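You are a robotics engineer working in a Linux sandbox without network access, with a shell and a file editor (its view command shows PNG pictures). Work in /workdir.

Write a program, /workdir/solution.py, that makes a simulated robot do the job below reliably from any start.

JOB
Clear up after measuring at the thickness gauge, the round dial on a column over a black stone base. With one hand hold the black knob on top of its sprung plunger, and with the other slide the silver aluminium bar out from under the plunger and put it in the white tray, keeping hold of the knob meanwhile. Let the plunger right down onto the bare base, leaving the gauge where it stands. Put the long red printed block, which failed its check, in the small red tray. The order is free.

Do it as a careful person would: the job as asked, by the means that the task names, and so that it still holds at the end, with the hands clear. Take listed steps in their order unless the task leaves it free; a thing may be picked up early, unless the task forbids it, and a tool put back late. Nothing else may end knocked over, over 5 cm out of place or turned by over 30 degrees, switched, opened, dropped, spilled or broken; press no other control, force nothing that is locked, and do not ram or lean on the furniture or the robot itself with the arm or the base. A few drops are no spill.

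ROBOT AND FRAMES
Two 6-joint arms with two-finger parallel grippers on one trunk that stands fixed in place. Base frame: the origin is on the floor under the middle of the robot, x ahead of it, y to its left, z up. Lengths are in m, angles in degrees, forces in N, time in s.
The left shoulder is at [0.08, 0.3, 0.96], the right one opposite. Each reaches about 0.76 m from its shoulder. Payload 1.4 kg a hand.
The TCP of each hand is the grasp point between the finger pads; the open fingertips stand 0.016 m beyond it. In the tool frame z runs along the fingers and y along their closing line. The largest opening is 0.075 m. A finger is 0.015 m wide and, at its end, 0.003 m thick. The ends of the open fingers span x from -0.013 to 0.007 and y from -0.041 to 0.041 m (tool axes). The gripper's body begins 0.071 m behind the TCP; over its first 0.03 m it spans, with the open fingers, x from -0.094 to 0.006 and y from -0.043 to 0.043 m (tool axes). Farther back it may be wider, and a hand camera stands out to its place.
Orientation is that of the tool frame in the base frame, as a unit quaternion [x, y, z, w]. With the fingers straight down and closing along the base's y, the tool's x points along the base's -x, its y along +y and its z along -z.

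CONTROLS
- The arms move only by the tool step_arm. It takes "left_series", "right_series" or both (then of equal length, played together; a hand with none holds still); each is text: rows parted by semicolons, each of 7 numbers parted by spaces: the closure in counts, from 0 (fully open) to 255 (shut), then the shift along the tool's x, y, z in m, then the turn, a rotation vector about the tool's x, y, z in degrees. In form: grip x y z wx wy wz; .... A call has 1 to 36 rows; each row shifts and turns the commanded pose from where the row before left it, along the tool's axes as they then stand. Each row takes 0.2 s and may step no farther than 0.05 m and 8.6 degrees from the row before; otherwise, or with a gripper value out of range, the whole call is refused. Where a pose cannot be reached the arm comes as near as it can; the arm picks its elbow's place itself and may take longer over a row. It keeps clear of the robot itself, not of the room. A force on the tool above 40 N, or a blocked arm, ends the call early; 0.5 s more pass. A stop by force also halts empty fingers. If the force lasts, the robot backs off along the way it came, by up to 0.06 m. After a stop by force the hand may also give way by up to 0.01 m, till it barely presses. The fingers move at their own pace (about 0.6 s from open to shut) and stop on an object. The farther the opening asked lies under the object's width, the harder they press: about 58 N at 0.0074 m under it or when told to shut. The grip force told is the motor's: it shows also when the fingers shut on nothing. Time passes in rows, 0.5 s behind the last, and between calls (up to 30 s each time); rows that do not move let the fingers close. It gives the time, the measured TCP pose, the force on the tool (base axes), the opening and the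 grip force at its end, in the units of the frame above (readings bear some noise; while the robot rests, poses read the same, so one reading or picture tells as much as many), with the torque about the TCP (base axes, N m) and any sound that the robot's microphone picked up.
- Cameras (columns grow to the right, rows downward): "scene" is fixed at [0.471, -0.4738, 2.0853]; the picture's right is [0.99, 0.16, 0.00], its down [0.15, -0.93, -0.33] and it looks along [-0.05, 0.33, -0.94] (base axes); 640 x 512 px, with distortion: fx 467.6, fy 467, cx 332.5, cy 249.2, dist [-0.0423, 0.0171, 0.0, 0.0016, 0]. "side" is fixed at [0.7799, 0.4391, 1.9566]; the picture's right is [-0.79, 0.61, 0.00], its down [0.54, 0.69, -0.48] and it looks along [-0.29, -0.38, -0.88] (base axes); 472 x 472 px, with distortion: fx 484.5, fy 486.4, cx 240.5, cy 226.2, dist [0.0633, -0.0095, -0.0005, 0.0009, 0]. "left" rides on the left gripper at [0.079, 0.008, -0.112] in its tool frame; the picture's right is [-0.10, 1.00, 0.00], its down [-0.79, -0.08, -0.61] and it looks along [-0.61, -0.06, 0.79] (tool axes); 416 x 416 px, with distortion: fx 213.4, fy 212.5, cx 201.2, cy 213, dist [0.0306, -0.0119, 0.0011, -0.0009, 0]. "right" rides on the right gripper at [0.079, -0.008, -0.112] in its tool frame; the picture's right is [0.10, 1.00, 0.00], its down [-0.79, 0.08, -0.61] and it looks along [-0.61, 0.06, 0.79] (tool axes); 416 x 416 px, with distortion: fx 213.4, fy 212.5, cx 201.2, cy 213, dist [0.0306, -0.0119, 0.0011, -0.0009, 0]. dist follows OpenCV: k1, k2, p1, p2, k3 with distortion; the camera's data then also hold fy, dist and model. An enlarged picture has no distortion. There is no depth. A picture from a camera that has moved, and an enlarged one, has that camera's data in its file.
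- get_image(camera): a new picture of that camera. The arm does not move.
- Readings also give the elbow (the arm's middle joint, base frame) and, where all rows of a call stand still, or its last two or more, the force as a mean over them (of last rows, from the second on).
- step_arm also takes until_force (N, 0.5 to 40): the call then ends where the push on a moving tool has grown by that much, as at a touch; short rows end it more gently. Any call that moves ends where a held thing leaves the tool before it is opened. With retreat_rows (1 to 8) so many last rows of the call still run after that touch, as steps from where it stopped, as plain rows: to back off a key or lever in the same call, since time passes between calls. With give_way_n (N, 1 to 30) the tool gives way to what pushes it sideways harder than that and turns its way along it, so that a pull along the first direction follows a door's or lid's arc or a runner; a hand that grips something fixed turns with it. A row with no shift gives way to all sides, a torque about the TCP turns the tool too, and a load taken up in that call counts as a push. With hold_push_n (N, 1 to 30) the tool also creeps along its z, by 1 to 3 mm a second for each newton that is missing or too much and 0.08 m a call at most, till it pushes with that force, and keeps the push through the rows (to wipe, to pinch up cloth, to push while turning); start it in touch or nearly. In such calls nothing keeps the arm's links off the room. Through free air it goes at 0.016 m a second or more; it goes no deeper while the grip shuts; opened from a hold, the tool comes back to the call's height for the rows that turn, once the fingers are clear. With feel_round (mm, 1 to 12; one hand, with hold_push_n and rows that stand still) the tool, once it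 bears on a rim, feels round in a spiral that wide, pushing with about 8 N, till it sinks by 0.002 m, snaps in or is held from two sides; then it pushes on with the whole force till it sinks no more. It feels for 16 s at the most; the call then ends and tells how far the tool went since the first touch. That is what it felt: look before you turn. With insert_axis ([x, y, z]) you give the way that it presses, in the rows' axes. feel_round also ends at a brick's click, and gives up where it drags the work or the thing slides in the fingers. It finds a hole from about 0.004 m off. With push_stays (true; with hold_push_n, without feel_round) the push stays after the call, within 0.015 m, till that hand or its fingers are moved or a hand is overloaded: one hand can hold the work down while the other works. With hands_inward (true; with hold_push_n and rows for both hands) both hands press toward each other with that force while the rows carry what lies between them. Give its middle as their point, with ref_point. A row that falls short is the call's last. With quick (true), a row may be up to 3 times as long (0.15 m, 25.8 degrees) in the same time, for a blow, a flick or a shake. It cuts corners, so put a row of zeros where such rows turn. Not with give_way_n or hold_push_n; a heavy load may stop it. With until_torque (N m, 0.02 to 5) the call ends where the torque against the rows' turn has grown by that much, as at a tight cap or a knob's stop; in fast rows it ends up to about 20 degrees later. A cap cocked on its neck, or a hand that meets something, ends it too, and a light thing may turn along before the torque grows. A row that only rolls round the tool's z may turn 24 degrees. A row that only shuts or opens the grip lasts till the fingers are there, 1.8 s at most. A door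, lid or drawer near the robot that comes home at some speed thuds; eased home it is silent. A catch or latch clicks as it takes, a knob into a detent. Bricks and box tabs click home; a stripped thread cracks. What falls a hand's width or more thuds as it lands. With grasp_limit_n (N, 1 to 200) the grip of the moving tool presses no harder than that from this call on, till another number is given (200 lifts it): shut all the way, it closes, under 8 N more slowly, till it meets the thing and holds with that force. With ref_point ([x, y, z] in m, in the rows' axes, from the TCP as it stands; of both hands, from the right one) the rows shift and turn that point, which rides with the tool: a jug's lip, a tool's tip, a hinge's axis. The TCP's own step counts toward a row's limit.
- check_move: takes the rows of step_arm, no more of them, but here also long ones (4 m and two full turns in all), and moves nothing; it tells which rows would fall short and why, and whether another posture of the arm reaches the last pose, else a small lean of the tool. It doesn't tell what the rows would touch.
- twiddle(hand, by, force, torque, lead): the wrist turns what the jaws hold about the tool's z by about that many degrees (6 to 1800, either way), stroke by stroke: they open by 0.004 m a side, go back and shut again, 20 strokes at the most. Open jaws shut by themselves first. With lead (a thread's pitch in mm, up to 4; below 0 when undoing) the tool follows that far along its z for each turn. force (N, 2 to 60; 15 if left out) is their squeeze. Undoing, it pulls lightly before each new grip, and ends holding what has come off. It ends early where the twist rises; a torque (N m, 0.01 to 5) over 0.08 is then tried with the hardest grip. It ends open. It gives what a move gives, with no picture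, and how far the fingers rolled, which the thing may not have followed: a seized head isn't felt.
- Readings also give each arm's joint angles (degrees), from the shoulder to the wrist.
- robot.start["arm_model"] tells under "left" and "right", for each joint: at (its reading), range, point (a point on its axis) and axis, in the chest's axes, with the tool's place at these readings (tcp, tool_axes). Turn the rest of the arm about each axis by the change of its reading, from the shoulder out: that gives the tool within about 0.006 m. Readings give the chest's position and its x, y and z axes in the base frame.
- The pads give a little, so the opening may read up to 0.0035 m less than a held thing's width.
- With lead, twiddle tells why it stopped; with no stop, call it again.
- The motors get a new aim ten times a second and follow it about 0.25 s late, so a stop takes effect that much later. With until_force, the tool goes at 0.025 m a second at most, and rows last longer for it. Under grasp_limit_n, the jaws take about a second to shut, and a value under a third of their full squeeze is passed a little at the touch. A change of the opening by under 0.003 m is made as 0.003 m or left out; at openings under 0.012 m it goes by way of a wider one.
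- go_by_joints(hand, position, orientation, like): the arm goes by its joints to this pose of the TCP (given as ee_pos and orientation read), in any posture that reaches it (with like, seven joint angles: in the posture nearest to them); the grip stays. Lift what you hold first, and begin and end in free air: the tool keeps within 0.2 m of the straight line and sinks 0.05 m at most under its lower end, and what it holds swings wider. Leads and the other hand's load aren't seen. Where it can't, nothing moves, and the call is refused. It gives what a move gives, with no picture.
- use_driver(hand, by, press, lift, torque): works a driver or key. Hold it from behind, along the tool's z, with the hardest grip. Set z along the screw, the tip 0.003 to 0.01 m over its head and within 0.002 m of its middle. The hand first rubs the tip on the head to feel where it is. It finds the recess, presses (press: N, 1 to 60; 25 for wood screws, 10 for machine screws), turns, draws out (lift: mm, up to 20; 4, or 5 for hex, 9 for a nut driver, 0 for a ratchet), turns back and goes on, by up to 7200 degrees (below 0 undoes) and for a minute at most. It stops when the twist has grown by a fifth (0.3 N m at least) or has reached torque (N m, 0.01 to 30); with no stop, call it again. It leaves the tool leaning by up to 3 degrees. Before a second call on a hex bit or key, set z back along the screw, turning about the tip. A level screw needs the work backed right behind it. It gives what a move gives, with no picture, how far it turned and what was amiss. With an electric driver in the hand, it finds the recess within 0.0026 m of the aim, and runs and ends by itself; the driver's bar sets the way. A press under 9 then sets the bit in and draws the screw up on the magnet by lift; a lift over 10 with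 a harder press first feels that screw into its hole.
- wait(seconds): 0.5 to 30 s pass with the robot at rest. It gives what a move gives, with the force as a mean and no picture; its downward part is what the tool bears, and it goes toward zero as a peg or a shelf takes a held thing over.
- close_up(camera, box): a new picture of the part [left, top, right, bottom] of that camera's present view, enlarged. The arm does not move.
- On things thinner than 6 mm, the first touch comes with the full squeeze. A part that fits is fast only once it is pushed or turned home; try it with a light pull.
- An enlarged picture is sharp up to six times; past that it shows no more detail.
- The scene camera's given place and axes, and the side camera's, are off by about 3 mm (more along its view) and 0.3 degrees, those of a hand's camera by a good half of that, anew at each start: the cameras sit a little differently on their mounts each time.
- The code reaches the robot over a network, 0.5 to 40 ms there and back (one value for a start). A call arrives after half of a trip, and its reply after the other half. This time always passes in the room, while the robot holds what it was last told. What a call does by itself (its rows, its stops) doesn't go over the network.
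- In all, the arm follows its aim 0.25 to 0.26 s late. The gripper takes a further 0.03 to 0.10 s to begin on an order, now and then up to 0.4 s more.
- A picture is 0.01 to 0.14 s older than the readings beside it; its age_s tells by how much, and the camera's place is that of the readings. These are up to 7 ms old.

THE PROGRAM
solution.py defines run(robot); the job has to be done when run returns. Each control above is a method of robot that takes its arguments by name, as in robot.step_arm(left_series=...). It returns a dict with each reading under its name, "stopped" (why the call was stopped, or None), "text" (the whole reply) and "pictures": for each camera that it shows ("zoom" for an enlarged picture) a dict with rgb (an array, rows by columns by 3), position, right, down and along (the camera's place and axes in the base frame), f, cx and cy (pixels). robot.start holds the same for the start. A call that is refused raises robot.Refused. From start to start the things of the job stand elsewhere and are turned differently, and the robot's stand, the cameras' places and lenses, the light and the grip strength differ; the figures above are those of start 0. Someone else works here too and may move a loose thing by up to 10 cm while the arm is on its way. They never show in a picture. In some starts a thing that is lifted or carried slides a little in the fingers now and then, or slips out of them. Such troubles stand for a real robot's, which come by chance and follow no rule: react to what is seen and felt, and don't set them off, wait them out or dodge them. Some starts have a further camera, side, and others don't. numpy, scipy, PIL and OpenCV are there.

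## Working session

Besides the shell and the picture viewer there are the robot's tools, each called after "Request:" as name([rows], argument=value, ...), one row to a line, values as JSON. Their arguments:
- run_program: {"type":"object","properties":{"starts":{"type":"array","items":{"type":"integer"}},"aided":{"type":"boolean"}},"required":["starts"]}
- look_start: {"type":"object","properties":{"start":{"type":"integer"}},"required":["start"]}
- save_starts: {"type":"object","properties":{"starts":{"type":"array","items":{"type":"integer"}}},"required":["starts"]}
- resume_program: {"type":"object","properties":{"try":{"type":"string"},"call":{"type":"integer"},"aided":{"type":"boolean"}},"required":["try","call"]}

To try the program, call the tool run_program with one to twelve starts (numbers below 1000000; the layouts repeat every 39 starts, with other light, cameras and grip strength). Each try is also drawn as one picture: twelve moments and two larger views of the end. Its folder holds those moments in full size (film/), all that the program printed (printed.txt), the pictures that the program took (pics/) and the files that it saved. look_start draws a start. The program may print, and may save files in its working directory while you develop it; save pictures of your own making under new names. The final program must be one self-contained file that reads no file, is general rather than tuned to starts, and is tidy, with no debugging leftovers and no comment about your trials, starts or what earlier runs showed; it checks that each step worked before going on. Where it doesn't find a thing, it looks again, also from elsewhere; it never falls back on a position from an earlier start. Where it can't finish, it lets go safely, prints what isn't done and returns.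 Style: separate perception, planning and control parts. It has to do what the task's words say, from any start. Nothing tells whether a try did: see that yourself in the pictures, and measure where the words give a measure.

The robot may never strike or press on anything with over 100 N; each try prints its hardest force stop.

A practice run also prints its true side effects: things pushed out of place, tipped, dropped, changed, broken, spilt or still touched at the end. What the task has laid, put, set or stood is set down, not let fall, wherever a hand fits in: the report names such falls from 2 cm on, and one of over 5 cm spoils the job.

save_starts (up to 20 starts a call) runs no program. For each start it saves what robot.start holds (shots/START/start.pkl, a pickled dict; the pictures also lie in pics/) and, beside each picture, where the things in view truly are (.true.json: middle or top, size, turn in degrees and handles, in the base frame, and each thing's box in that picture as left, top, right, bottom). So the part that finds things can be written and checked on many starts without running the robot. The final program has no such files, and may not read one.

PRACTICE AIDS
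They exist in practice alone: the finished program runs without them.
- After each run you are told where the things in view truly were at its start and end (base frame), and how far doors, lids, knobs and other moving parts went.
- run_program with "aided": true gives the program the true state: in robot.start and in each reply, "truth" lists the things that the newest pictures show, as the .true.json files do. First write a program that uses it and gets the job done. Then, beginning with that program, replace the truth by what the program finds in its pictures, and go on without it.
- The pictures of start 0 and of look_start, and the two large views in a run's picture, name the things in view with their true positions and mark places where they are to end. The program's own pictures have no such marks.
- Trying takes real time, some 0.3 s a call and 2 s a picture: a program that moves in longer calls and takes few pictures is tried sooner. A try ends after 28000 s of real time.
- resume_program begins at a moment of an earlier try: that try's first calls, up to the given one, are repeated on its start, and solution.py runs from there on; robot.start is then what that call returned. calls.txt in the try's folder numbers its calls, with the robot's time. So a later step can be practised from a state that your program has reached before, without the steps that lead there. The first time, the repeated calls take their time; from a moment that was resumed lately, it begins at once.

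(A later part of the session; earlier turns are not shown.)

View /workdir/runs/084_start955/film.png

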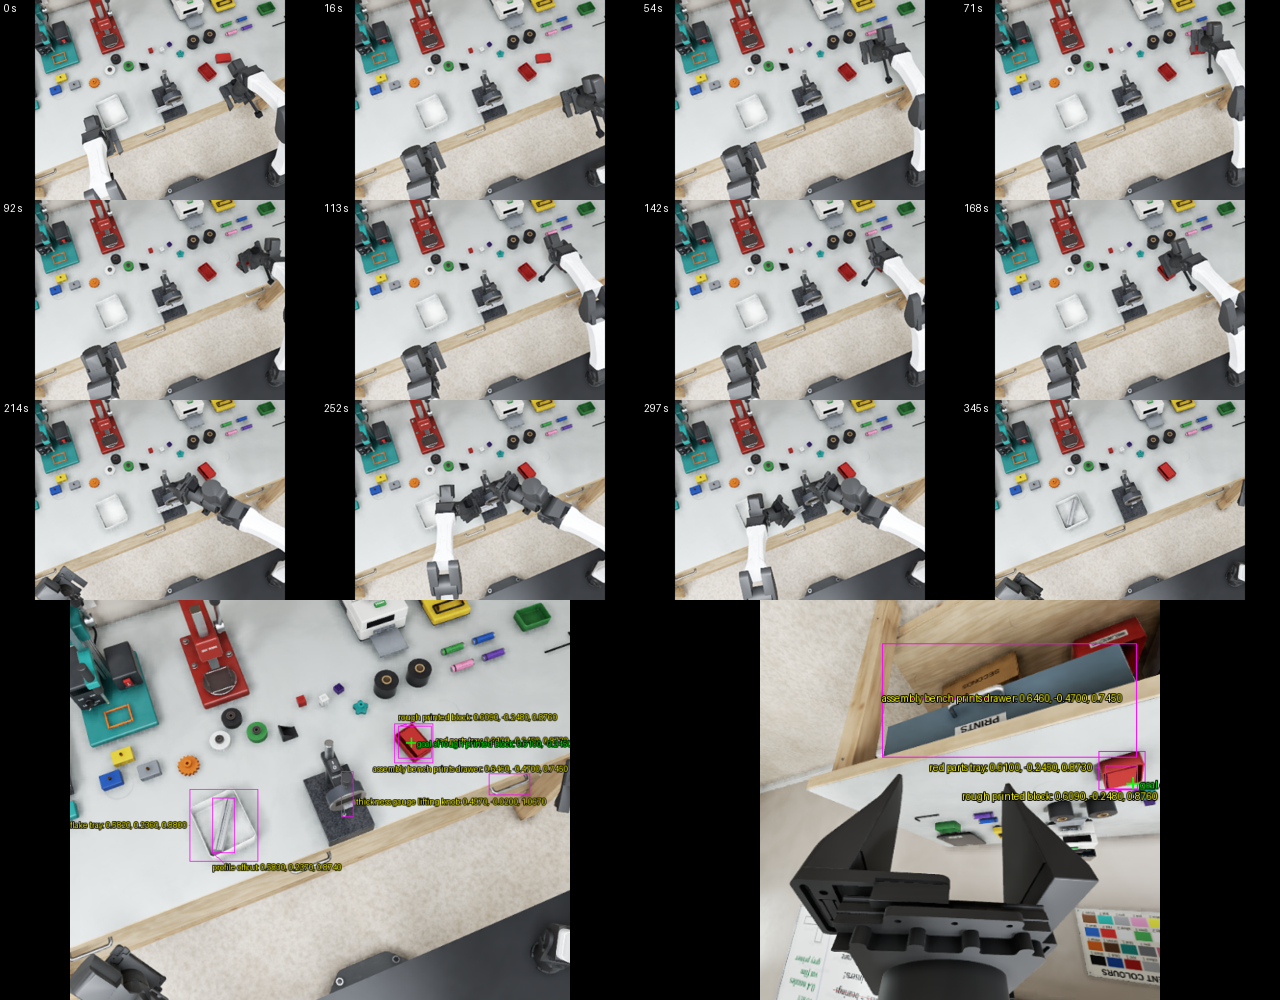

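Request:
run_program(starts=[956,957,958,959,960,961,962,963,964,965,966,967])

```text
start 956: the program ran to its end; ended at 178 s after 148 calls; force stops 0; side effects: none; picture: runs/085_start956/film.png
truly, at the start (base frame, m): thickness gauge lifting knob middle [0.497, 0.03, 1.087], slid to 0.0195 (shut 0.0, open 0.04); profile offcut middle [0.502, 0.04, 0.91], turned -90.0 degrees; flake tray middle [0.559, 0.386, 0.88], turned 169.0 degrees; rough printed block middle [0.537, -0.241, 0.872], turned -32.0 degrees; red parts tray middle [0.53, -0.349, 0.873], turned -124.0 degrees; thickness gauge middle [0.53, 0.03, 0.975], turned -90.0 degrees; assembly bench prints drawer middle [0.646, -0.42, 0.745], slid to 0.0 (shut 0.0, open 0.33); assembly bench fittings drawer middle [0.646, 0.13, 0.745], slid to 0.0 (shut 0.0, open 0.33); thickness gauge power switch middle [0.56, 0.03, 1.037], turned to -12.0 degrees (shut -12.0, open 12.0); printed gear middle [0.76, 0.32, 0.869], turned -90.0 degrees; battery cell middle [0.765, -0.41, 0.869], turned -90.0 degrees; ribbon roll middle [0.78, -0.29, 0.881], turned -90.0 degrees; printed housing middle [0.78, 0.41, 0.869], turned -90.0 degrees; first printed roller bearing middle [0.79, 0.23, 0.879], slid to 0.0 (shut 0.0, open 0.006); printed roller middle [0.79, 0.23, 0.868], turned -90.0 degrees; ribbon roll middle [0.78, -0.2, 0.881], turned -90.0 degrees
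truly, at the end (base frame, m): thickness gauge lifting knob middle [0.497, 0.03, 1.067], slid to -0.0 (shut 0.0, open 0.04); profile offcut middle [0.562, 0.39, 0.874], turned 44.0 degrees; flake tray middle [0.559, 0.386, 0.88], turned 169.0 degrees; rough printed block middle [0.53, -0.35, 0.876], turned -35.0 degrees; red parts tray middle [0.531, -0.348, 0.873], turned -125.0 degrees; assembly bench prints drawer middle [0.646, -0.42, 0.745], slid to 0.0 (shut 0.0, open 0.33)
truly, parts that move: thickness gauge lifting knob slides from 0 (shut) to 40 (open) mm: 19.5 at the start, -0 to 33.8 on the way, -0 at the end; assembly bench prints drawer slides from 0 (shut) to 330 (open) mm: 0 at the start, 0 to 0 on the way, 0 at the end; assembly bench fittings drawer slides from 0 (shut) to 330 (open) mm: 0 at the start, 0 to 0 on the way, 0 at the end; thickness gauge power switch turns from -12 (shut) to 12 (open) degrees: -12 at the start, -12 to -12 on the way, -12 at the end; first printed roller bearing slides from 0 (shut) to 6 (open) mm: 0 at the start, 0 to 0 on the way, 0 at the end; thickness gauge zero button slides from 0 (shut) to 3 (open) mm: -0 at the start, -0 to -0 on the way, -0 at the end; second printed roller bearing slides from 0 (shut) to 6 (open) mm: 0 at the start, 0 to 0 on the way, 0 at the end; third printed roller bearing slides from 0 (shut) to 6 (open) mm: 0 at the start, 0 to 0 on the way, 0 at the end

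start 957: the program ran to its end; ended at 253 s after 186 calls; force stops 0; side effects: none; picture: runs/085_start957/film.png
truly, at the start (base frame, m): thickness gauge lifting knob middle [0.497, 0.03, 1.087], slid to 0.0195 (shut 0.0, open 0.04); profile offcut middle [0.502, 0.04, 0.91], turned -90.0 degrees; flake tray middle [0.554, 0.409, 0.88], turned -83.0 degrees; rough printed block middle [0.677, -0.142, 0.872], turned -79.0 degrees; red parts tray middle [0.67, -0.318, 0.873], turned 160.0 degrees; thickness gauge middle [0.53, 0.03, 0.975], turned -90.0 degrees; thickness gauge zero button middle [0.48, 0.03, 1.003], slid to -0.0 (shut 0.0, open 0.003); assembly bench prints drawer middle [0.646, -0.42, 0.745], slid to 0.0 (shut 0.0, open 0.33); assembly bench fittings drawer middle [0.646, 0.13, 0.745], slid to 0.0 (shut 0.0, open 0.33); thickness gauge power switch middle [0.56, 0.03, 1.037], turned to -12.0 degrees (shut -12.0, open 12.0); printed gear middle [0.76, 0.32, 0.869], turned -90.0 degrees; ribbon roll middle [0.78, -0.29, 0.881], turned -90.0 degrees; battery cell middle [0.765, -0.41, 0.869], turned -90.0 degrees; ribbon roll middle [0.78, -0.2, 0.881], turned -90.0 degrees; first printed roller bearing middle [0.79, 0.23, 0.879], slid to 0.0 (shut 0.0, open 0.006); printed housing middle [0.78, 0.41, 0.869], turned -90.0 degrees
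truly, at the end (base frame, m): thickness gauge lifting knob middle [0.497, 0.03, 1.067], slid to -0.0 (shut 0.0, open 0.04); profile offcut middle [0.559, 0.414, 0.874], turned 43.0 degrees; flake tray middle [0.554, 0.409, 0.88], turned -83.0 degrees; rough printed block middle [0.674, -0.316, 0.876], turned -109.0 degrees; red parts tray middle [0.674, -0.318, 0.873], turned 165.0 degrees; assembly bench prints drawer middle [0.646, -0.42, 0.745], slid to 0.0 (shut 0.0, open 0.33); thickness gauge zero button middle [0.48, 0.03, 1.003], slid to -0.0 (shut 0.0, open 0.003)
truly, parts that move: thickness gauge lifting knob slides from 0 (shut) to 40 (open) mm: 19.5 at the start, -0 to 35.4 on the way, -0 at the end; thickness gauge zero button slides from 0 (shut) to 3 (open) mm: -0 at the start, -0 to -0 on the way, -0 at the end; assembly bench prints drawer slides from 0 (shut) to 330 (open) mm: 0 at the start, 0 to 0 on the way, 0 at the end; assembly bench fittings drawer slides from 0 (shut) to 330 (open) mm: 0 at the start, 0 to 0 on the way, 0 at the end; thickness gauge power switch turns from -12 (shut) to 12 (open) degrees: -12 at the start, -12 to -12 on the way, -12 at the end; first printed roller bearing slides from 0 (shut) to 6 (open) mm: 0 at the start, 0 to 0 on the way, 0 at the end; second printed roller bearing slides from 0 (shut) to 6 (open) mm: 0 at the start, 0 to 0 on the way, 0 at the end; cell tester cradle spring contact slides from 0 (shut) to 5 (open) mm: -0 at the start, -0 to -0 on the way, -0 at the end

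start 958: the program ran to its end; ended at 235 s after 203 calls; force stops 0; side effects: none; picture: runs/085_start958/film.png
truly, at the start (base frame, m): thickness gauge lifting knob middle [0.547, 0.03, 1.087], slid to 0.0195 (shut 0.0, open 0.04); profile offcut middle [0.552, 0.04, 0.91], turned -90.0 degrees; flake tray middle [0.676, 0.372, 0.88], turned 118.0 degrees; rough printed block middle [0.562, -0.161, 0.872], turned 113.0 degrees; red parts tray middle [0.643, -0.415, 0.873], turned -54.0 degrees; thickness gauge zero button middle [0.53, 0.03, 1.003], slid to -0.0 (shut 0.0, open 0.003); thickness gauge middle [0.58, 0.03, 0.975], turned -90.0 degrees; assembly bench prints drawer middle [0.696, -0.42, 0.745], slid to 0.0 (shut 0.0, open 0.33); assembly bench fittings drawer middle [0.696, 0.13, 0.745], slid to 0.0 (shut 0.0, open 0.33); thickness gauge power switch middle [0.61, 0.03, 1.037], turned to -12.0 degrees (shut -12.0, open 12.0); printed gear middle [0.81, 0.32, 0.869], turned -90.0 degrees; battery cell middle [0.815, -0.41, 0.869], turned -90.0 degrees; ribbon roll middle [0.83, -0.29, 0.881], turned -90.0 degrees; printed knob middle [0.8, -0.12, 0.871], turned -90.0 degrees; ribbon roll middle [0.83, -0.2, 0.881], turned -90.0 degrees; printed housing middle [0.83, 0.41, 0.869], turned -90.0 degrees
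truly, at the end (base frame, m): thickness gauge lifting knob middle [0.547, 0.03, 1.067], slid to -0.0 (shut 0.0, open 0.04); profile offcut middle [0.682, 0.374, 0.874], turned -4.0 degrees; flake tray middle [0.676, 0.372, 0.88], turned 118.0 degrees; rough printed block middle [0.637, -0.41, 0.876], turned 40.0 degrees; red parts tray middle [0.638, -0.409, 0.873], turned -51.0 degrees
truly, parts that move: thickness gauge lifting knob slides from 0 (shut) to 40 (open) mm: 19.5 at the start, -0 to 31.5 on the way, -0 at the end; thickness gauge zero button slides from 0 (shut) to 3 (open) mm: -0 at the start, -0 to -0 on the way, -0 at the end; assembly bench prints drawer slides from 0 (shut) to 330 (open) mm: 0 at the start, 0 to 0 on the way, 0 at the end; assembly bench fittings drawer slides from 0 (shut) to 330 (open) mm: 0 at the start, 0 to 0 on the way, 0 at the end; thickness gauge power switch turns from -12 (shut) to 12 (open) degrees: -12 at the start, -12 to -12 on the way, -12 at the end; tag printer power switch turns from -12 (shut) to 12 (open) degrees: -12 at the start, -12 to -12 on the way, -12 at the end; second printed roller bearing slides from 0 (shut) to 6 (open) mm: 0 at the start, 0 to 0 on the way, 0 at the end; first printed roller bearing slides from 0 (shut) to 6 (open) mm: 0 at the start, 0 to 0 on the way, 0 at the end

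start 959: the program ran to its end; ended at 198 s after 154 calls; force stops 0; side effects: none; picture: runs/085_start959/film.png
truly, at the start (base frame, m): thickness gauge lifting knob middle [0.547, 0.03, 1.087], slid to 0.0195 (shut 0.0, open 0.04); profile offcut middle [0.552, 0.04, 0.91], turned -90.0 degrees; flake tray middle [0.641, 0.369, 0.88], turned -176.0 degrees; rough printed block middle [0.649, -0.214, 0.872], turned -66.0 degrees; red parts tray middle [0.701, -0.375, 0.873], turned 168.0 degrees; thickness gauge zero button middle [0.53, 0.03, 1.003], slid to -0.0 (shut 0.0, open 0.003); thickness gauge middle [0.58, 0.03, 0.975], turned -90.0 degrees; assembly bench prints drawer middle [0.696, -0.42, 0.745], slid to 0.0 (shut 0.0, open 0.33); assembly bench fittings drawer middle [0.696, 0.13, 0.745], slid to 0.0 (shut 0.0, open 0.33); thickness gauge power switch middle [0.61, 0.03, 1.037], turned to -12.0 degrees (shut -12.0, open 12.0); printed gear middle [0.81, 0.32, 0.869], turned -90.0 degrees; battery cell middle [0.815, -0.41, 0.869], turned -90.0 degrees; ribbon roll middle [0.83, -0.29, 0.881], turned -90.0 degrees; printed knob middle [0.8, -0.12, 0.871], turned -90.0 degrees; ribbon roll middle [0.83, -0.2, 0.881], turned -90.0 degrees; printed housing middle [0.83, 0.41, 0.869], turned -90.0 degrees
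truly, at the end (base frame, m): thickness gauge lifting knob middle [0.547, 0.03, 1.067], slid to -0.0 (shut 0.0, open 0.04); profile offcut middle [0.642, 0.371, 0.874], turned 58.0 degrees; flake tray middle [0.641, 0.369, 0.88], turned -176.0 degrees; rough printed block middle [0.696, -0.376, 0.876], turned -100.0 degrees; red parts tray middle [0.695, -0.377, 0.873], turned 171.0 degrees
truly, parts that move: thickness gauge lifting knob slides from 0 (shut) to 40 (open) mm: 19.5 at the start, -0 to 31.8 on the way, -0 at the end; thickness gauge zero button slides from 0 (shut) to 3 (open) mm: -0 at the start, -0 to -0 on the way, -0 at the end; assembly bench prints drawer slides from 0 (shut) to 330 (open) mm: 0 at the start, 0 to 0 on the way, 0 at the end; assembly bench fittings drawer slides from 0 (shut) to 330 (open) mm: 0 at the start, 0 to 0 on the way, 0 at the end; thickness gauge power switch turns from -12 (shut) to 12 (open) degrees: -12 at the start, -12 to -12 on the way, -12 at the end; cell tester cradle spring contact slides from 0 (shut) to 5 (open) mm: -0 at the start, -0 to -0 on the way, -0 at the end; tag printer power switch turns from -12 (shut) to 12 (open) degrees: -12 at the start, -12 to -12 on the way, -12 at the end; tag printer print button slides from 0 (shut) to 3 (open) mm: -0 at the start, -0 to -0 on the way, -0 at the end

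start 960: the program ran to its end; ended at 242 s after 195 calls; force stops 0; side effects: none; picture: runs/085_start960/film.png
truly, at the start (base frame, m): thickness gauge lifting knob middle [0.547, 0.03, 1.087], slid to 0.0195 (shut 0.0, open 0.04); profile offcut middle [0.552, 0.04, 0.91], turned -90.0 degrees; flake tray middle [0.619, 0.222, 0.88], turned 143.0 degrees; rough printed block middle [0.602, -0.155, 0.872], turned -86.0 degrees; red parts tray middle [0.659, -0.432, 0.873], turned 145.0 degrees; thickness gauge zero button middle [0.53, 0.03, 1.003], slid to -0.0 (shut 0.0, open 0.003); thickness gauge middle [0.58, 0.03, 0.975], turned -90.0 degrees; assembly bench prints drawer middle [0.696, -0.42, 0.745], slid to 0.0 (shut 0.0, open 0.33); assembly bench fittings drawer middle [0.696, 0.13, 0.745], slid to 0.0 (shut 0.0, open 0.33); thickness gauge power switch middle [0.61, 0.03, 1.037], turned to -12.0 degrees (shut -12.0, open 12.0); printed gear middle [0.81, 0.32, 0.869], turned -90.0 degrees; battery cell middle [0.815, -0.41, 0.869], turned -90.0 degrees; ribbon roll middle [0.83, -0.29, 0.881], turned -90.0 degrees; printed knob middle [0.8, -0.12, 0.871], turned -90.0 degrees; ribbon roll middle [0.83, -0.2, 0.881], turned -90.0 degrees; printed housing middle [0.83, 0.41, 0.869], turned -90.0 degrees
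truly, at the end (base frame, m): thickness gauge lifting knob middle [0.547, 0.03, 1.067], slid to -0.0 (shut 0.0, open 0.04); profile offcut middle [0.623, 0.225, 0.874], turned 22.0 degrees; flake tray middle [0.619, 0.222, 0.88], turned 143.0 degrees; rough printed block middle [0.662, -0.435, 0.876], turned -124.0 degrees; red parts tray middle [0.661, -0.434, 0.873], turned 146.0 degrees
truly, parts that move: thickness gauge lifting knob slides from 0 (shut) to 40 (open) mm: 19.5 at the start, 0 to 31.3 on the way, -0 at the end; thickness gauge zero button slides from 0 (shut) to 3 (open) mm: -0 at the start, -0 to -0 on the way, -0 at the end; assembly bench prints drawer slides from 0 (shut) to 330 (open) mm: 0 at the start, 0 to 0 on the way, 0 at the end; assembly bench fittings drawer slides from 0 (shut) to 330 (open) mm: 0 at the start, 0 to 0 on the way, 0 at the end; thickness gauge power switch turns from -12 (shut) to 12 (open) degrees: -12 at the start, -12 to -12 on the way, -12 at the end; cell tester cradle spring contact slides from 0 (shut) to 5 (open) mm: -0 at the start, -0 to -0 on the way, -0 at the end; second printed roller bearing slides from 0 (shut) to 6 (open) mm: 0 at the start, 0 to 0 on the way, 0 at the end; first printed roller bearing slides from 0 (shut) to 6 (open) mm: 0 at the start, 0 to 0 on the way, 0 at the end

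start 961: the program ran to its end; ended at 211 s after 152 calls; force stops 0; side effects: none; picture: runs/085_start961/film.png
truly, at the start (base frame, m): thickness gauge lifting knob middle [0.497, 0.03, 1.087], slid to 0.0195 (shut 0.0, open 0.04); profile offcut middle [0.502, 0.04, 0.91], turned -90.0 degrees; flake tray middle [0.542, 0.339, 0.88], turned 124.0 degrees; rough printed block middle [0.488, -0.167, 0.872], turned 157.0 degrees; red parts tray middle [0.64, -0.257, 0.873], turned -7.0 degrees; thickness gauge middle [0.53, 0.03, 0.975], turned -90.0 degrees; thickness gauge zero button middle [0.48, 0.03, 1.003], slid to -0.0 (shut 0.0, open 0.003); assembly bench prints drawer middle [0.646, -0.42, 0.745], slid to 0.0 (shut 0.0, open 0.33); assembly bench fittings drawer middle [0.646, 0.13, 0.745], slid to 0.0 (shut 0.0, open 0.33); thickness gauge power switch middle [0.56, 0.03, 1.037], turned to -12.0 degrees (shut -12.0, open 12.0); printed gear middle [0.76, 0.32, 0.869], turned -90.0 degrees; ribbon roll middle [0.78, -0.29, 0.881], turned -90.0 degrees; battery cell middle [0.765, -0.41, 0.869], turned -90.0 degrees; ribbon roll middle [0.78, -0.2, 0.881], turned -90.0 degrees; printed knob middle [0.75, -0.12, 0.871], turned -90.0 degrees; second printed housing brass insert middle [0.78, 0.41, 0.881], slid to 0.0 (shut 0.0, open 0.006)
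truly, at the end (base frame, m): thickness gauge lifting knob middle [0.497, 0.03, 1.067], slid to -0.0 (shut 0.0, open 0.04); profile offcut middle [0.545, 0.341, 0.874], turned 1.0 degrees; flake tray middle [0.542, 0.339, 0.88], turned 124.0 degrees; rough printed block middle [0.643, -0.253, 0.876], turned 86.0 degrees; red parts tray middle [0.643, -0.257, 0.873], turned -5.0 degrees; thickness gauge zero button middle [0.48, 0.03, 1.003], slid to -0.0 (shut 0.0, open 0.003); assembly bench prints drawer middle [0.646, -0.42, 0.745], slid to 0.0 (shut 0.0, open 0.33)
truly, parts that move: thickness gauge lifting knob slides from 0 (shut) to 40 (open) mm: 19.5 at the start, -0 to 33.3 on the way, -0 at the end; thickness gauge zero button slides from 0 (shut) to 3 (open) mm: -0 at the start, -0 to -0 on the way, -0 at the end; assembly bench prints drawer slides from 0 (shut) to 330 (open) mm: 0 at the start, 0 to 0 on the way, 0 at the end; assembly bench fittings drawer slides from 0 (shut) to 330 (open) mm: 0 at the start, 0 to 0 on the way, 0 at the end; thickness gauge power switch turns from -12 (shut) to 12 (open) degrees: -12 at the start, -12 to -12 on the way, -12 at the end; second printed housing brass insert slides from 0 (shut) to 6 (open) mm: 0 at the start, 0 to 0 on the way, 0 at the end; second printed roller bearing slides from 0 (shut) to 6 (open) mm: 0 at the start, 0 to 0 on the way, 0 at the end; first printed roller bearing slides from 0 (shut) to 6 (open) mm: 0 at the start, 0 to 0 on the way, 0 at the end

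start 962: the program ran to its end; ended at 273 s after 217 calls; force stops 0; side effects: none; picture: runs/085_start962/film.png
truly, at the start (base frame, m): thickness gauge lifting knob middle [0.497, -0.02, 1.087], slid to 0.0195 (shut 0.0, open 0.04); profile offcut middle [0.502, -0.01, 0.91], turned -90.0 degrees; flake tray middle [0.519, 0.282, 0.88], turned 152.0 degrees; rough printed block middle [0.581, -0.22, 0.872], turned -149.0 degrees; red parts tray middle [0.621, -0.398, 0.873], turned -16.0 degrees; thickness gauge middle [0.53, -0.02, 0.975], turned -90.0 degrees; thickness gauge zero button middle [0.48, -0.02, 1.003], slid to -0.0 (shut 0.0, open 0.003); assembly bench prints drawer middle [0.646, -0.47, 0.745], slid to 0.0 (shut 0.0, open 0.33); thickness gauge power switch middle [0.56, -0.02, 1.037], turned to -12.0 degrees (shut -12.0, open 12.0); assembly bench fittings drawer middle [0.646, 0.08, 0.745], slid to 0.0 (shut 0.0, open 0.33); printed gear middle [0.76, 0.27, 0.869], turned -90.0 degrees; printed knob middle [0.75, -0.17, 0.871], turned -90.0 degrees; ribbon roll middle [0.78, -0.34, 0.881], turned -90.0 degrees; ribbon roll middle [0.78, -0.25, 0.881], turned -90.0 degrees; printed housing middle [0.78, 0.36, 0.869], turned -90.0 degrees; battery cell middle [0.765, -0.46, 0.869], turned -90.0 degrees
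truly, at the end (base frame, m): thickness gauge lifting knob middle [0.497, -0.02, 1.067], slid to -0.0 (shut 0.0, open 0.04); profile offcut middle [0.521, 0.286, 0.874], turned 25.0 degrees; flake tray middle [0.519, 0.284, 0.88], turned 151.0 degrees; rough printed block middle [0.616, -0.398, 0.876], turned -105.0 degrees; red parts tray middle [0.616, -0.396, 0.873], turned -14.0 degrees; assembly bench prints drawer middle [0.646, -0.47, 0.745], slid to 0.0 (shut 0.0, open 0.33); thickness gauge zero button middle [0.48, -0.02, 1.003], slid to -0.0 (shut 0.0, open 0.003)
truly, parts that move: thickness gauge lifting knob slides from 0 (shut) to 40 (open) mm: 19.5 at the start, -0 to 31.4 on the way, -0 at the end; thickness gauge zero button slides from 0 (shut) to 3 (open) mm: -0 at the start, -0 to -0 on the way, -0 at the end; assembly bench prints drawer slides from 0 (shut) to 330 (open) mm: 0 at the start, 0 to 0 on the way, 0 at the end; thickness gauge power switch turns from -12 (shut) to 12 (open) degrees: -12 at the start, -12 to -12 on the way, -12 at the end; assembly bench fittings drawer slides from 0 (shut) to 330 (open) mm: 0 at the start, 0 to 0 on the way, 0 at the end; tag printer power switch turns from -12 (shut) to 12 (open) degrees: -12 at the start, -12 to -12 on the way, -12 at the end; cell tester cradle spring contact slides from 0 (shut) to 5 (open) mm: -0 at the start, -0 to -0 on the way, -0 at the end; second printed roller bearing slides from 0 (shut) to 6 (open) mm: 0 at the start, 0 to 0 on the way, 0 at the end

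start 963: the program ran to its end; ended at 197 s after 159 calls; force stops 0; side effects: none; picture: runs/085_start963/film.png
truly, at the start (base frame, m): thickness gauge lifting knob middle [0.547, 0.03, 1.087], slid to 0.0195 (shut 0.0, open 0.04); profile offcut middle [0.552, 0.04, 0.91], turned -90.0 degrees; flake tray middle [0.616, 0.287, 0.88], turned 130.0 degrees; rough printed block middle [0.591, -0.23, 0.872], turned -77.0 degrees; red parts tray middle [0.672, -0.434, 0.873], turned 124.0 degrees; thickness gauge zero button middle [0.53, 0.03, 1.003], slid to -0.0 (shut 0.0, open 0.003); thickness gauge middle [0.58, 0.03, 0.975], turned -90.0 degrees; assembly bench prints drawer middle [0.696, -0.42, 0.745], slid to 0.0 (shut 0.0, open 0.33); assembly bench fittings drawer middle [0.696, 0.13, 0.745], slid to 0.0 (shut 0.0, open 0.33); thickness gauge power switch middle [0.61, 0.03, 1.037], turned to -12.0 degrees (shut -12.0, open 12.0); printed gear middle [0.81, 0.32, 0.869], turned -90.0 degrees; battery cell middle [0.815, -0.41, 0.869], turned -90.0 degrees; ribbon roll middle [0.83, -0.29, 0.881], turned -90.0 degrees; printed knob middle [0.8, -0.12, 0.871], turned -90.0 degrees; ribbon roll middle [0.83, -0.2, 0.881], turned -90.0 degrees; printed housing middle [0.83, 0.41, 0.869], turned -90.0 degrees
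truly, at the end (base frame, m): thickness gauge lifting knob middle [0.547, 0.03, 1.067], slid to -0.0 (shut 0.0, open 0.04); profile offcut middle [0.62, 0.288, 0.874], turned 10.0 degrees; flake tray middle [0.616, 0.287, 0.88], turned 130.0 degrees; rough printed block middle [0.668, -0.436, 0.876], turned -146.0 degrees; red parts tray middle [0.671, -0.433, 0.873], turned 125.0 degrees
truly, parts that move: thickness gauge lifting knob slides from 0 (shut) to 40 (open) mm: 19.5 at the start, -0 to 33.4 on the way, -0 at the end; thickness gauge zero button slides from 0 (shut) to 3 (open) mm: -0 at the start, -0 to -0 on the way, -0 at the end; assembly bench prints drawer slides from 0 (shut) to 330 (open) mm: 0 at the start, 0 to 0 on the way, 0 at the end; assembly bench fittings drawer slides from 0 (shut) to 330 (open) mm: 0 at the start, 0 to 0 on the way, 0 at the end; thickness gauge power switch turns from -12 (shut) to 12 (open) degrees: -12 at the start, -12 to -12 on the way, -12 at the end; tag printer power switch turns from -12 (shut) to 12 (open) degrees: -12 at the start, -12 to -12 on the way, -12 at the end; second printed roller bearing slides from 0 (shut) to 6 (open) mm: 0 at the start, 0 to 0 on the way, 0 at the end; first printed roller bearing slides from 0 (shut) to 6 (open) mm: 0 at the start, 0 to 0 on the way, 0 at the end

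start 964: the program ran to its end; ended at 191 s after 147 calls; force stops 0; side effects: none; picture: runs/085_start964/film.png
truly, at the start (base frame, m): thickness gauge lifting knob middle [0.497, -0.02, 1.087], slid to 0.0195 (shut 0.0, open 0.04); profile offcut middle [0.502, -0.01, 0.91], turned -90.0 degrees; flake tray middle [0.579, 0.306, 0.88], turned -98.0 degrees; rough printed block middle [0.549, -0.224, 0.872], turned -166.0 degrees; red parts tray middle [0.611, -0.419, 0.873], turned -96.0 degrees; thickness gauge middle [0.53, -0.02, 0.975], turned -90.0 degrees; thickness gauge zero button middle [0.48, -0.02, 1.003], slid to -0.0 (shut 0.0, open 0.003); assembly bench prints drawer middle [0.646, -0.47, 0.745], slid to 0.0 (shut 0.0, open 0.33); thickness gauge power switch middle [0.56, -0.02, 1.037], turned to -12.0 degrees (shut -12.0, open 12.0); assembly bench fittings drawer middle [0.646, 0.08, 0.745], slid to 0.0 (shut 0.0, open 0.33); printed gear middle [0.76, 0.27, 0.869], turned -90.0 degrees; printed knob middle [0.75, -0.17, 0.871], turned -90.0 degrees; ribbon roll middle [0.78, -0.34, 0.881], turned -90.0 degrees; ribbon roll middle [0.78, -0.25, 0.881], turned -90.0 degrees; printed housing middle [0.78, 0.36, 0.869], turned -90.0 degrees; battery cell middle [0.765, -0.46, 0.869], turned -90.0 degrees
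truly, at the end (base frame, m): thickness gauge lifting knob middle [0.497, -0.02, 1.067], slid to -0.0 (shut 0.0, open 0.04); profile offcut middle [0.581, 0.31, 0.874], turned 29.0 degrees; flake tray middle [0.579, 0.306, 0.88], turned -98.0 degrees; rough printed block middle [0.612, -0.418, 0.876], turned 172.0 degrees; red parts tray middle [0.611, -0.419, 0.873], turned -96.0 degrees; assembly bench prints drawer middle [0.646, -0.47, 0.745], slid to 0.0 (shut 0.0, open 0.33)
truly, parts that move: thickness gauge lifting knob slides from 0 (shut) to 40 (open) mm: 19.5 at the start, -0 to 32 on the way, -0 at the end; thickness gauge zero button slides from 0 (shut) to 3 (open) mm: -0 at the start, -0 to -0 on the way, -0 at the end; assembly bench prints drawer slides from 0 (shut) to 330 (open) mm: 0 at the start, 0 to 0 on the way, 0 at the end; thickness gauge power switch turns from -12 (shut) to 12 (open) degrees: -12 at the start, -12 to -12 on the way, -12 at the end; assembly bench fittings drawer slides from 0 (shut) to 330 (open) mm: 0 at the start, 0 to 0 on the way, 0 at the end; cell tester cradle spring contact slides from 0 (shut) to 5 (open) mm: -0 at the start, -0 to -0 on the way, -0 at the end; second printed roller bearing slides from 0 (shut) to 6 (open) mm: 0 at the start, 0 to 0 on the way, 0 at the end; first printed roller bearing slides from 0 (shut) to 6 (open) mm: 0 at the start, 0 to 0 on the way, 0 at the end

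start 965: the program ran to its end; ended at 186 s after 148 calls; force stops 0; side effects: none; picture: runs/085_start965/film.png
truly, at the start (base frame, m): thickness gauge lifting knob middle [0.497, 0.08, 1.087], slid to 0.0195 (shut 0.0, open 0.04); profile offcut middle [0.502, 0.09, 0.91], turned -90.0 degrees; flake tray middle [0.659, 0.249, 0.88], turned -61.0 degrees; rough printed block middle [0.57, -0.141, 0.872], turned -102.0 degrees; red parts tray middle [0.607, -0.349, 0.873], turned 172.0 degrees; thickness gauge middle [0.53, 0.08, 0.975], turned -90.0 degrees; thickness gauge zero button middle [0.48, 0.08, 1.003], slid to -0.0 (shut 0.0, open 0.003); assembly bench prints drawer middle [0.646, -0.37, 0.745], slid to 0.0 (shut 0.0, open 0.33); assembly bench fittings drawer middle [0.646, 0.18, 0.745], slid to 0.0 (shut 0.0, open 0.33); thickness gauge power switch middle [0.56, 0.08, 1.037], turned to -12.0 degrees (shut -12.0, open 12.0); printed gear middle [0.76, 0.37, 0.869], turned -90.0 degrees; battery cell middle [0.765, -0.36, 0.869], turned -90.0 degrees; ribbon roll middle [0.78, -0.24, 0.881], turned -90.0 degrees; first printed roller bearing middle [0.79, 0.28, 0.879], slid to 0.0 (shut 0.0, open 0.006); printed roller middle [0.79, 0.28, 0.868], turned -90.0 degrees; printed bracket middle [0.75, 0.12, 0.877], turned -90.0 degrees
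truly, at the end (base frame, m): thickness gauge lifting knob middle [0.497, 0.08, 1.067], slid to -0.0 (shut 0.0, open 0.04); profile offcut middle [0.666, 0.248, 0.874], turned -5.0 degrees; flake tray middle [0.659, 0.249, 0.88], turned -61.0 degrees; rough printed block middle [0.608, -0.35, 0.876], turned -96.0 degrees; red parts tray middle [0.609, -0.35, 0.873], turned 173.0 degrees; thickness gauge zero button middle [0.48, 0.08, 1.003], slid to -0.0 (shut 0.0, open 0.003); thickness gauge middle [0.53, 0.08, 0.975], turned -90.0 degrees; thickness gauge power switch middle [0.56, 0.08, 1.037], turned to -12.0 degrees (shut -12.0, open 12.0); assembly bench prints drawer middle [0.646, -0.37, 0.745], slid to 0.0 (shut 0.0, open 0.33)
truly, parts that move: thickness gauge lifting knob slides from 0 (shut) to 40 (open) mm: 19.5 at the start, 0 to 33.7 on the way, -0 at the end; thickness gauge zero button slides from 0 (shut) to 3 (open) mm: -0 at the start, -0 to -0 on the way, -0 at the end; assembly bench prints drawer slides from 0 (shut) to 330 (open) mm: 0 at the start, 0 to 0 on the way, 0 at the end; assembly bench fittings drawer slides from 0 (shut) to 330 (open) mm: 0 at the start, 0 to 0 on the way, 0 at the end; thickness gauge power switch turns from -12 (shut) to 12 (open) degrees: -12 at the start, -12 to -12 on the way, -12 at the end; first printed roller bearing slides from 0 (shut) to 6 (open) mm: 0 at the start, 0 to 0 on the way, 0 at the end; tag printer power switch turns from -12 (shut) to 12 (open) degrees: -12 at the start, -12 to -12 on the way, -12 at the end; second printed roller bearing slides from 0 (shut) to 6 (open) mm: 0 at the start, 0 to 0 on the way, 0 at the end

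start 966: the program ran to its end; ended at 434 s after 257 calls; force stops 0; side effects: none; picture: runs/085_start966/film.png
truly, at the start (base frame, m): thickness gauge lifting knob middle [0.585, -0.26, 1.087], slid to 0.0195 (shut 0.0, open 0.04); profile offcut middle [0.596, -0.257, 0.91], turned -135.0 degrees; flake tray middle [0.779, -0.093, 0.88], turned 83.0 degrees; rough printed block middle [0.528, -0.522, 0.872], turned 133.0 degrees; red parts tray middle [0.31, -0.625, 0.873], turned 171.0 degrees; thickness gauge middle [0.608, -0.283, 0.975], turned -135.0 degrees; thickness gauge zero button middle [0.573, -0.248, 1.003], slid to -0.0 (shut 0.0, open 0.003); thickness gauge power switch middle [0.629, -0.304, 1.037], turned to -12.0 degrees (shut -12.0, open 12.0); printed knob middle [0.658, -0.544, 0.871], turned -135.0 degrees; assembly bench fittings drawer middle [0.761, -0.294, 0.745], slid to 0.0 (shut 0.0, open 0.33); ribbon roll middle [0.622, -0.622, 0.881], turned -135.0 degrees; assembly bench prints drawer middle [0.372, -0.683, 0.745], slid to 0.0 (shut 0.0, open 0.33); printed bracket middle [0.792, -0.41, 0.877], turned -135.0 degrees; layer-shifted test cube middle [0.749, -0.525, 0.87], turned -126.0 degrees; ribbon roll middle [0.559, -0.686, 0.881], turned -135.0 degrees; unfinished test cube middle [0.728, -0.573, 0.867], turned -117.0 degrees
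truly, at the end (base frame, m): thickness gauge lifting knob middle [0.585, -0.259, 1.067], slid to -0.0 (shut 0.0, open 0.04); profile offcut middle [0.775, -0.095, 0.874], turned -151.0 degrees; flake tray middle [0.777, -0.098, 0.88], turned 82.0 degrees; rough printed block middle [0.313, -0.629, 0.876], turned 77.0 degrees; red parts tray middle [0.314, -0.626, 0.873], turned 169.0 degrees; thickness gauge zero button middle [0.573, -0.248, 1.003], slid to -0.0 (shut 0.0, open 0.003); thickness gauge power switch middle [0.629, -0.304, 1.037], turned to -12.0 degrees (shut -12.0, open 12.0); thickness gauge middle [0.608, -0.283, 0.975], turned -135.0 degrees; assembly bench prints drawer middle [0.372, -0.683, 0.745], slid to 0.0 (shut 0.0, open 0.33); ribbon roll middle [0.559, -0.686, 0.881], turned -135.0 degrees; battery cell middle [0.463, -0.76, 0.869], turned -135.0 degrees; ribbon roll middle [0.622, -0.622, 0.881], turned -135.0 degrees; printed knob middle [0.658, -0.544, 0.871], turned -135.0 degrees; battery cell middle [0.4, -0.824, 0.869], turned -135.0 degrees; battery cell middle [0.502, -0.799, 0.869], turned -135.0 degrees
truly, parts that move: thickness gauge lifting knob slides from 0 (shut) to 40 (open) mm: 19.5 at the start, -0 to 30.1 on the way, -0 at the end; thickness gauge zero button slides from 0 (shut) to 3 (open) mm: -0 at the start, -0 to -0 on the way, -0 at the end; thickness gauge power switch turns from -12 (shut) to 12 (open) degrees: -12 at the start, -12 to -12 on the way, -12 at the end; assembly bench fittings drawer slides from 0 (shut) to 330 (open) mm: 0 at the start, 0 to 0 on the way, 0 at the end; assembly bench prints drawer slides from 0 (shut) to 330 (open) mm: 0 at the start, 0 to 0 on the way, 0 at the end; second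 printed roller bearing slides from 0 (shut) to 6 (open) mm: 0 at the start, 0 to 0 on the way, 0 at the end; first printed roller bearing slides from 0 (shut) to 6 (open) mm: 0 at the start, 0 to 0 on the way, 0 at the end; second printed housing brass insert slides from 0 (shut) to 6 (open) mm: 0 at the start, 0 to 0 on the way, 0 at the end

start 967: the program ran to its end; ended at 188 s after 150 calls; force stops 0; side effects: none; picture: runs/085_start967/film.png
truly, at the start (base frame, m): thickness gauge lifting knob middle [0.497, 0.03, 1.087], slid to 0.0195 (shut 0.0, open 0.04); profile offcut middle [0.502, 0.04, 0.91], turned -90.0 degrees; flake tray middle [0.544, 0.303, 0.88], turned -75.0 degrees; rough printed block middle [0.483, -0.323, 0.872], turned -166.0 degrees; red parts tray middle [0.606, -0.314, 0.873], turned -168.0 degrees; thickness gauge middle [0.53, 0.03, 0.975], turned -90.0 degrees; thickness gauge zero button middle [0.48, 0.03, 1.003], slid to -0.0 (shut 0.0, open 0.003); assembly bench prints drawer middle [0.646, -0.42, 0.745], slid to 0.0 (shut 0.0, open 0.33); assembly bench fittings drawer middle [0.646, 0.13, 0.745], slid to 0.0 (shut 0.0, open 0.33); thickness gauge power switch middle [0.56, 0.03, 1.037], turned to -12.0 degrees (shut -12.0, open 12.0); printed gear middle [0.76, 0.32, 0.869], turned -90.0 degrees; ribbon roll middle [0.78, -0.29, 0.881], turned -90.0 degrees; battery cell middle [0.765, -0.41, 0.869], turned -90.0 degrees; ribbon roll middle [0.78, -0.2, 0.881], turned -90.0 degrees; printed housing middle [0.78, 0.41, 0.869], turned -90.0 degrees; first printed roller bearing middle [0.79, 0.23, 0.879], slid to 0.0 (shut 0.0, open 0.006)
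truly, at the end (base frame, m): thickness gauge lifting knob middle [0.497, 0.03, 1.067], slid to -0.0 (shut 0.0, open 0.04); profile offcut middle [0.549, 0.304, 0.874], turned -17.0 degrees; flake tray middle [0.544, 0.303, 0.88], turned -75.0 degrees; rough printed block middle [0.611, -0.313, 0.876], turned -82.0 degrees; red parts tray middle [0.611, -0.312, 0.873], turned -171.0 degrees; thickness gauge zero button middle [0.48, 0.03, 1.003], slid to -0.0 (shut 0.0, open 0.003); assembly bench prints drawer middle [0.646, -0.42, 0.745], slid to 0.0 (shut 0.0, open 0.33)
truly, parts that move: thickness gauge lifting knob slides from 0 (shut) to 40 (open) mm: 19.5 at the start, 0 to 31.1 on the way, -0 at the end; thickness gauge zero button slides from 0 (shut) to 3 (open) mm: -0 at the start, -0 to -0 on the way, -0 at the end; assembly bench prints drawer slides from 0 (shut) to 330 (open) mm: 0 at the start, 0 to 0 on the way, 0 at the end; assembly bench fittings drawer slides from 0 (shut) to 330 (open) mm: 0 at the start, 0 to 0 on the way, 0 at the end; thickness gauge power switch turns from -12 (shut) to 12 (open) degrees: -12 at the start, -12 to -12 on the way, -12 at the end; first printed roller bearing slides from 0 (shut) to 6 (open) mm: 0 at the start, 0 to 0 on the way, 0 at the end; second printed roller bearing slides from 0 (shut) to 6 (open) mm: 0 at the start, 0 to 0 on the way, 0 at the end; third printed roller bearing slides from 0 (shut) to 6 (open) mm: 0 at the start, 0 to 0 on the way, 0 at the end
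```

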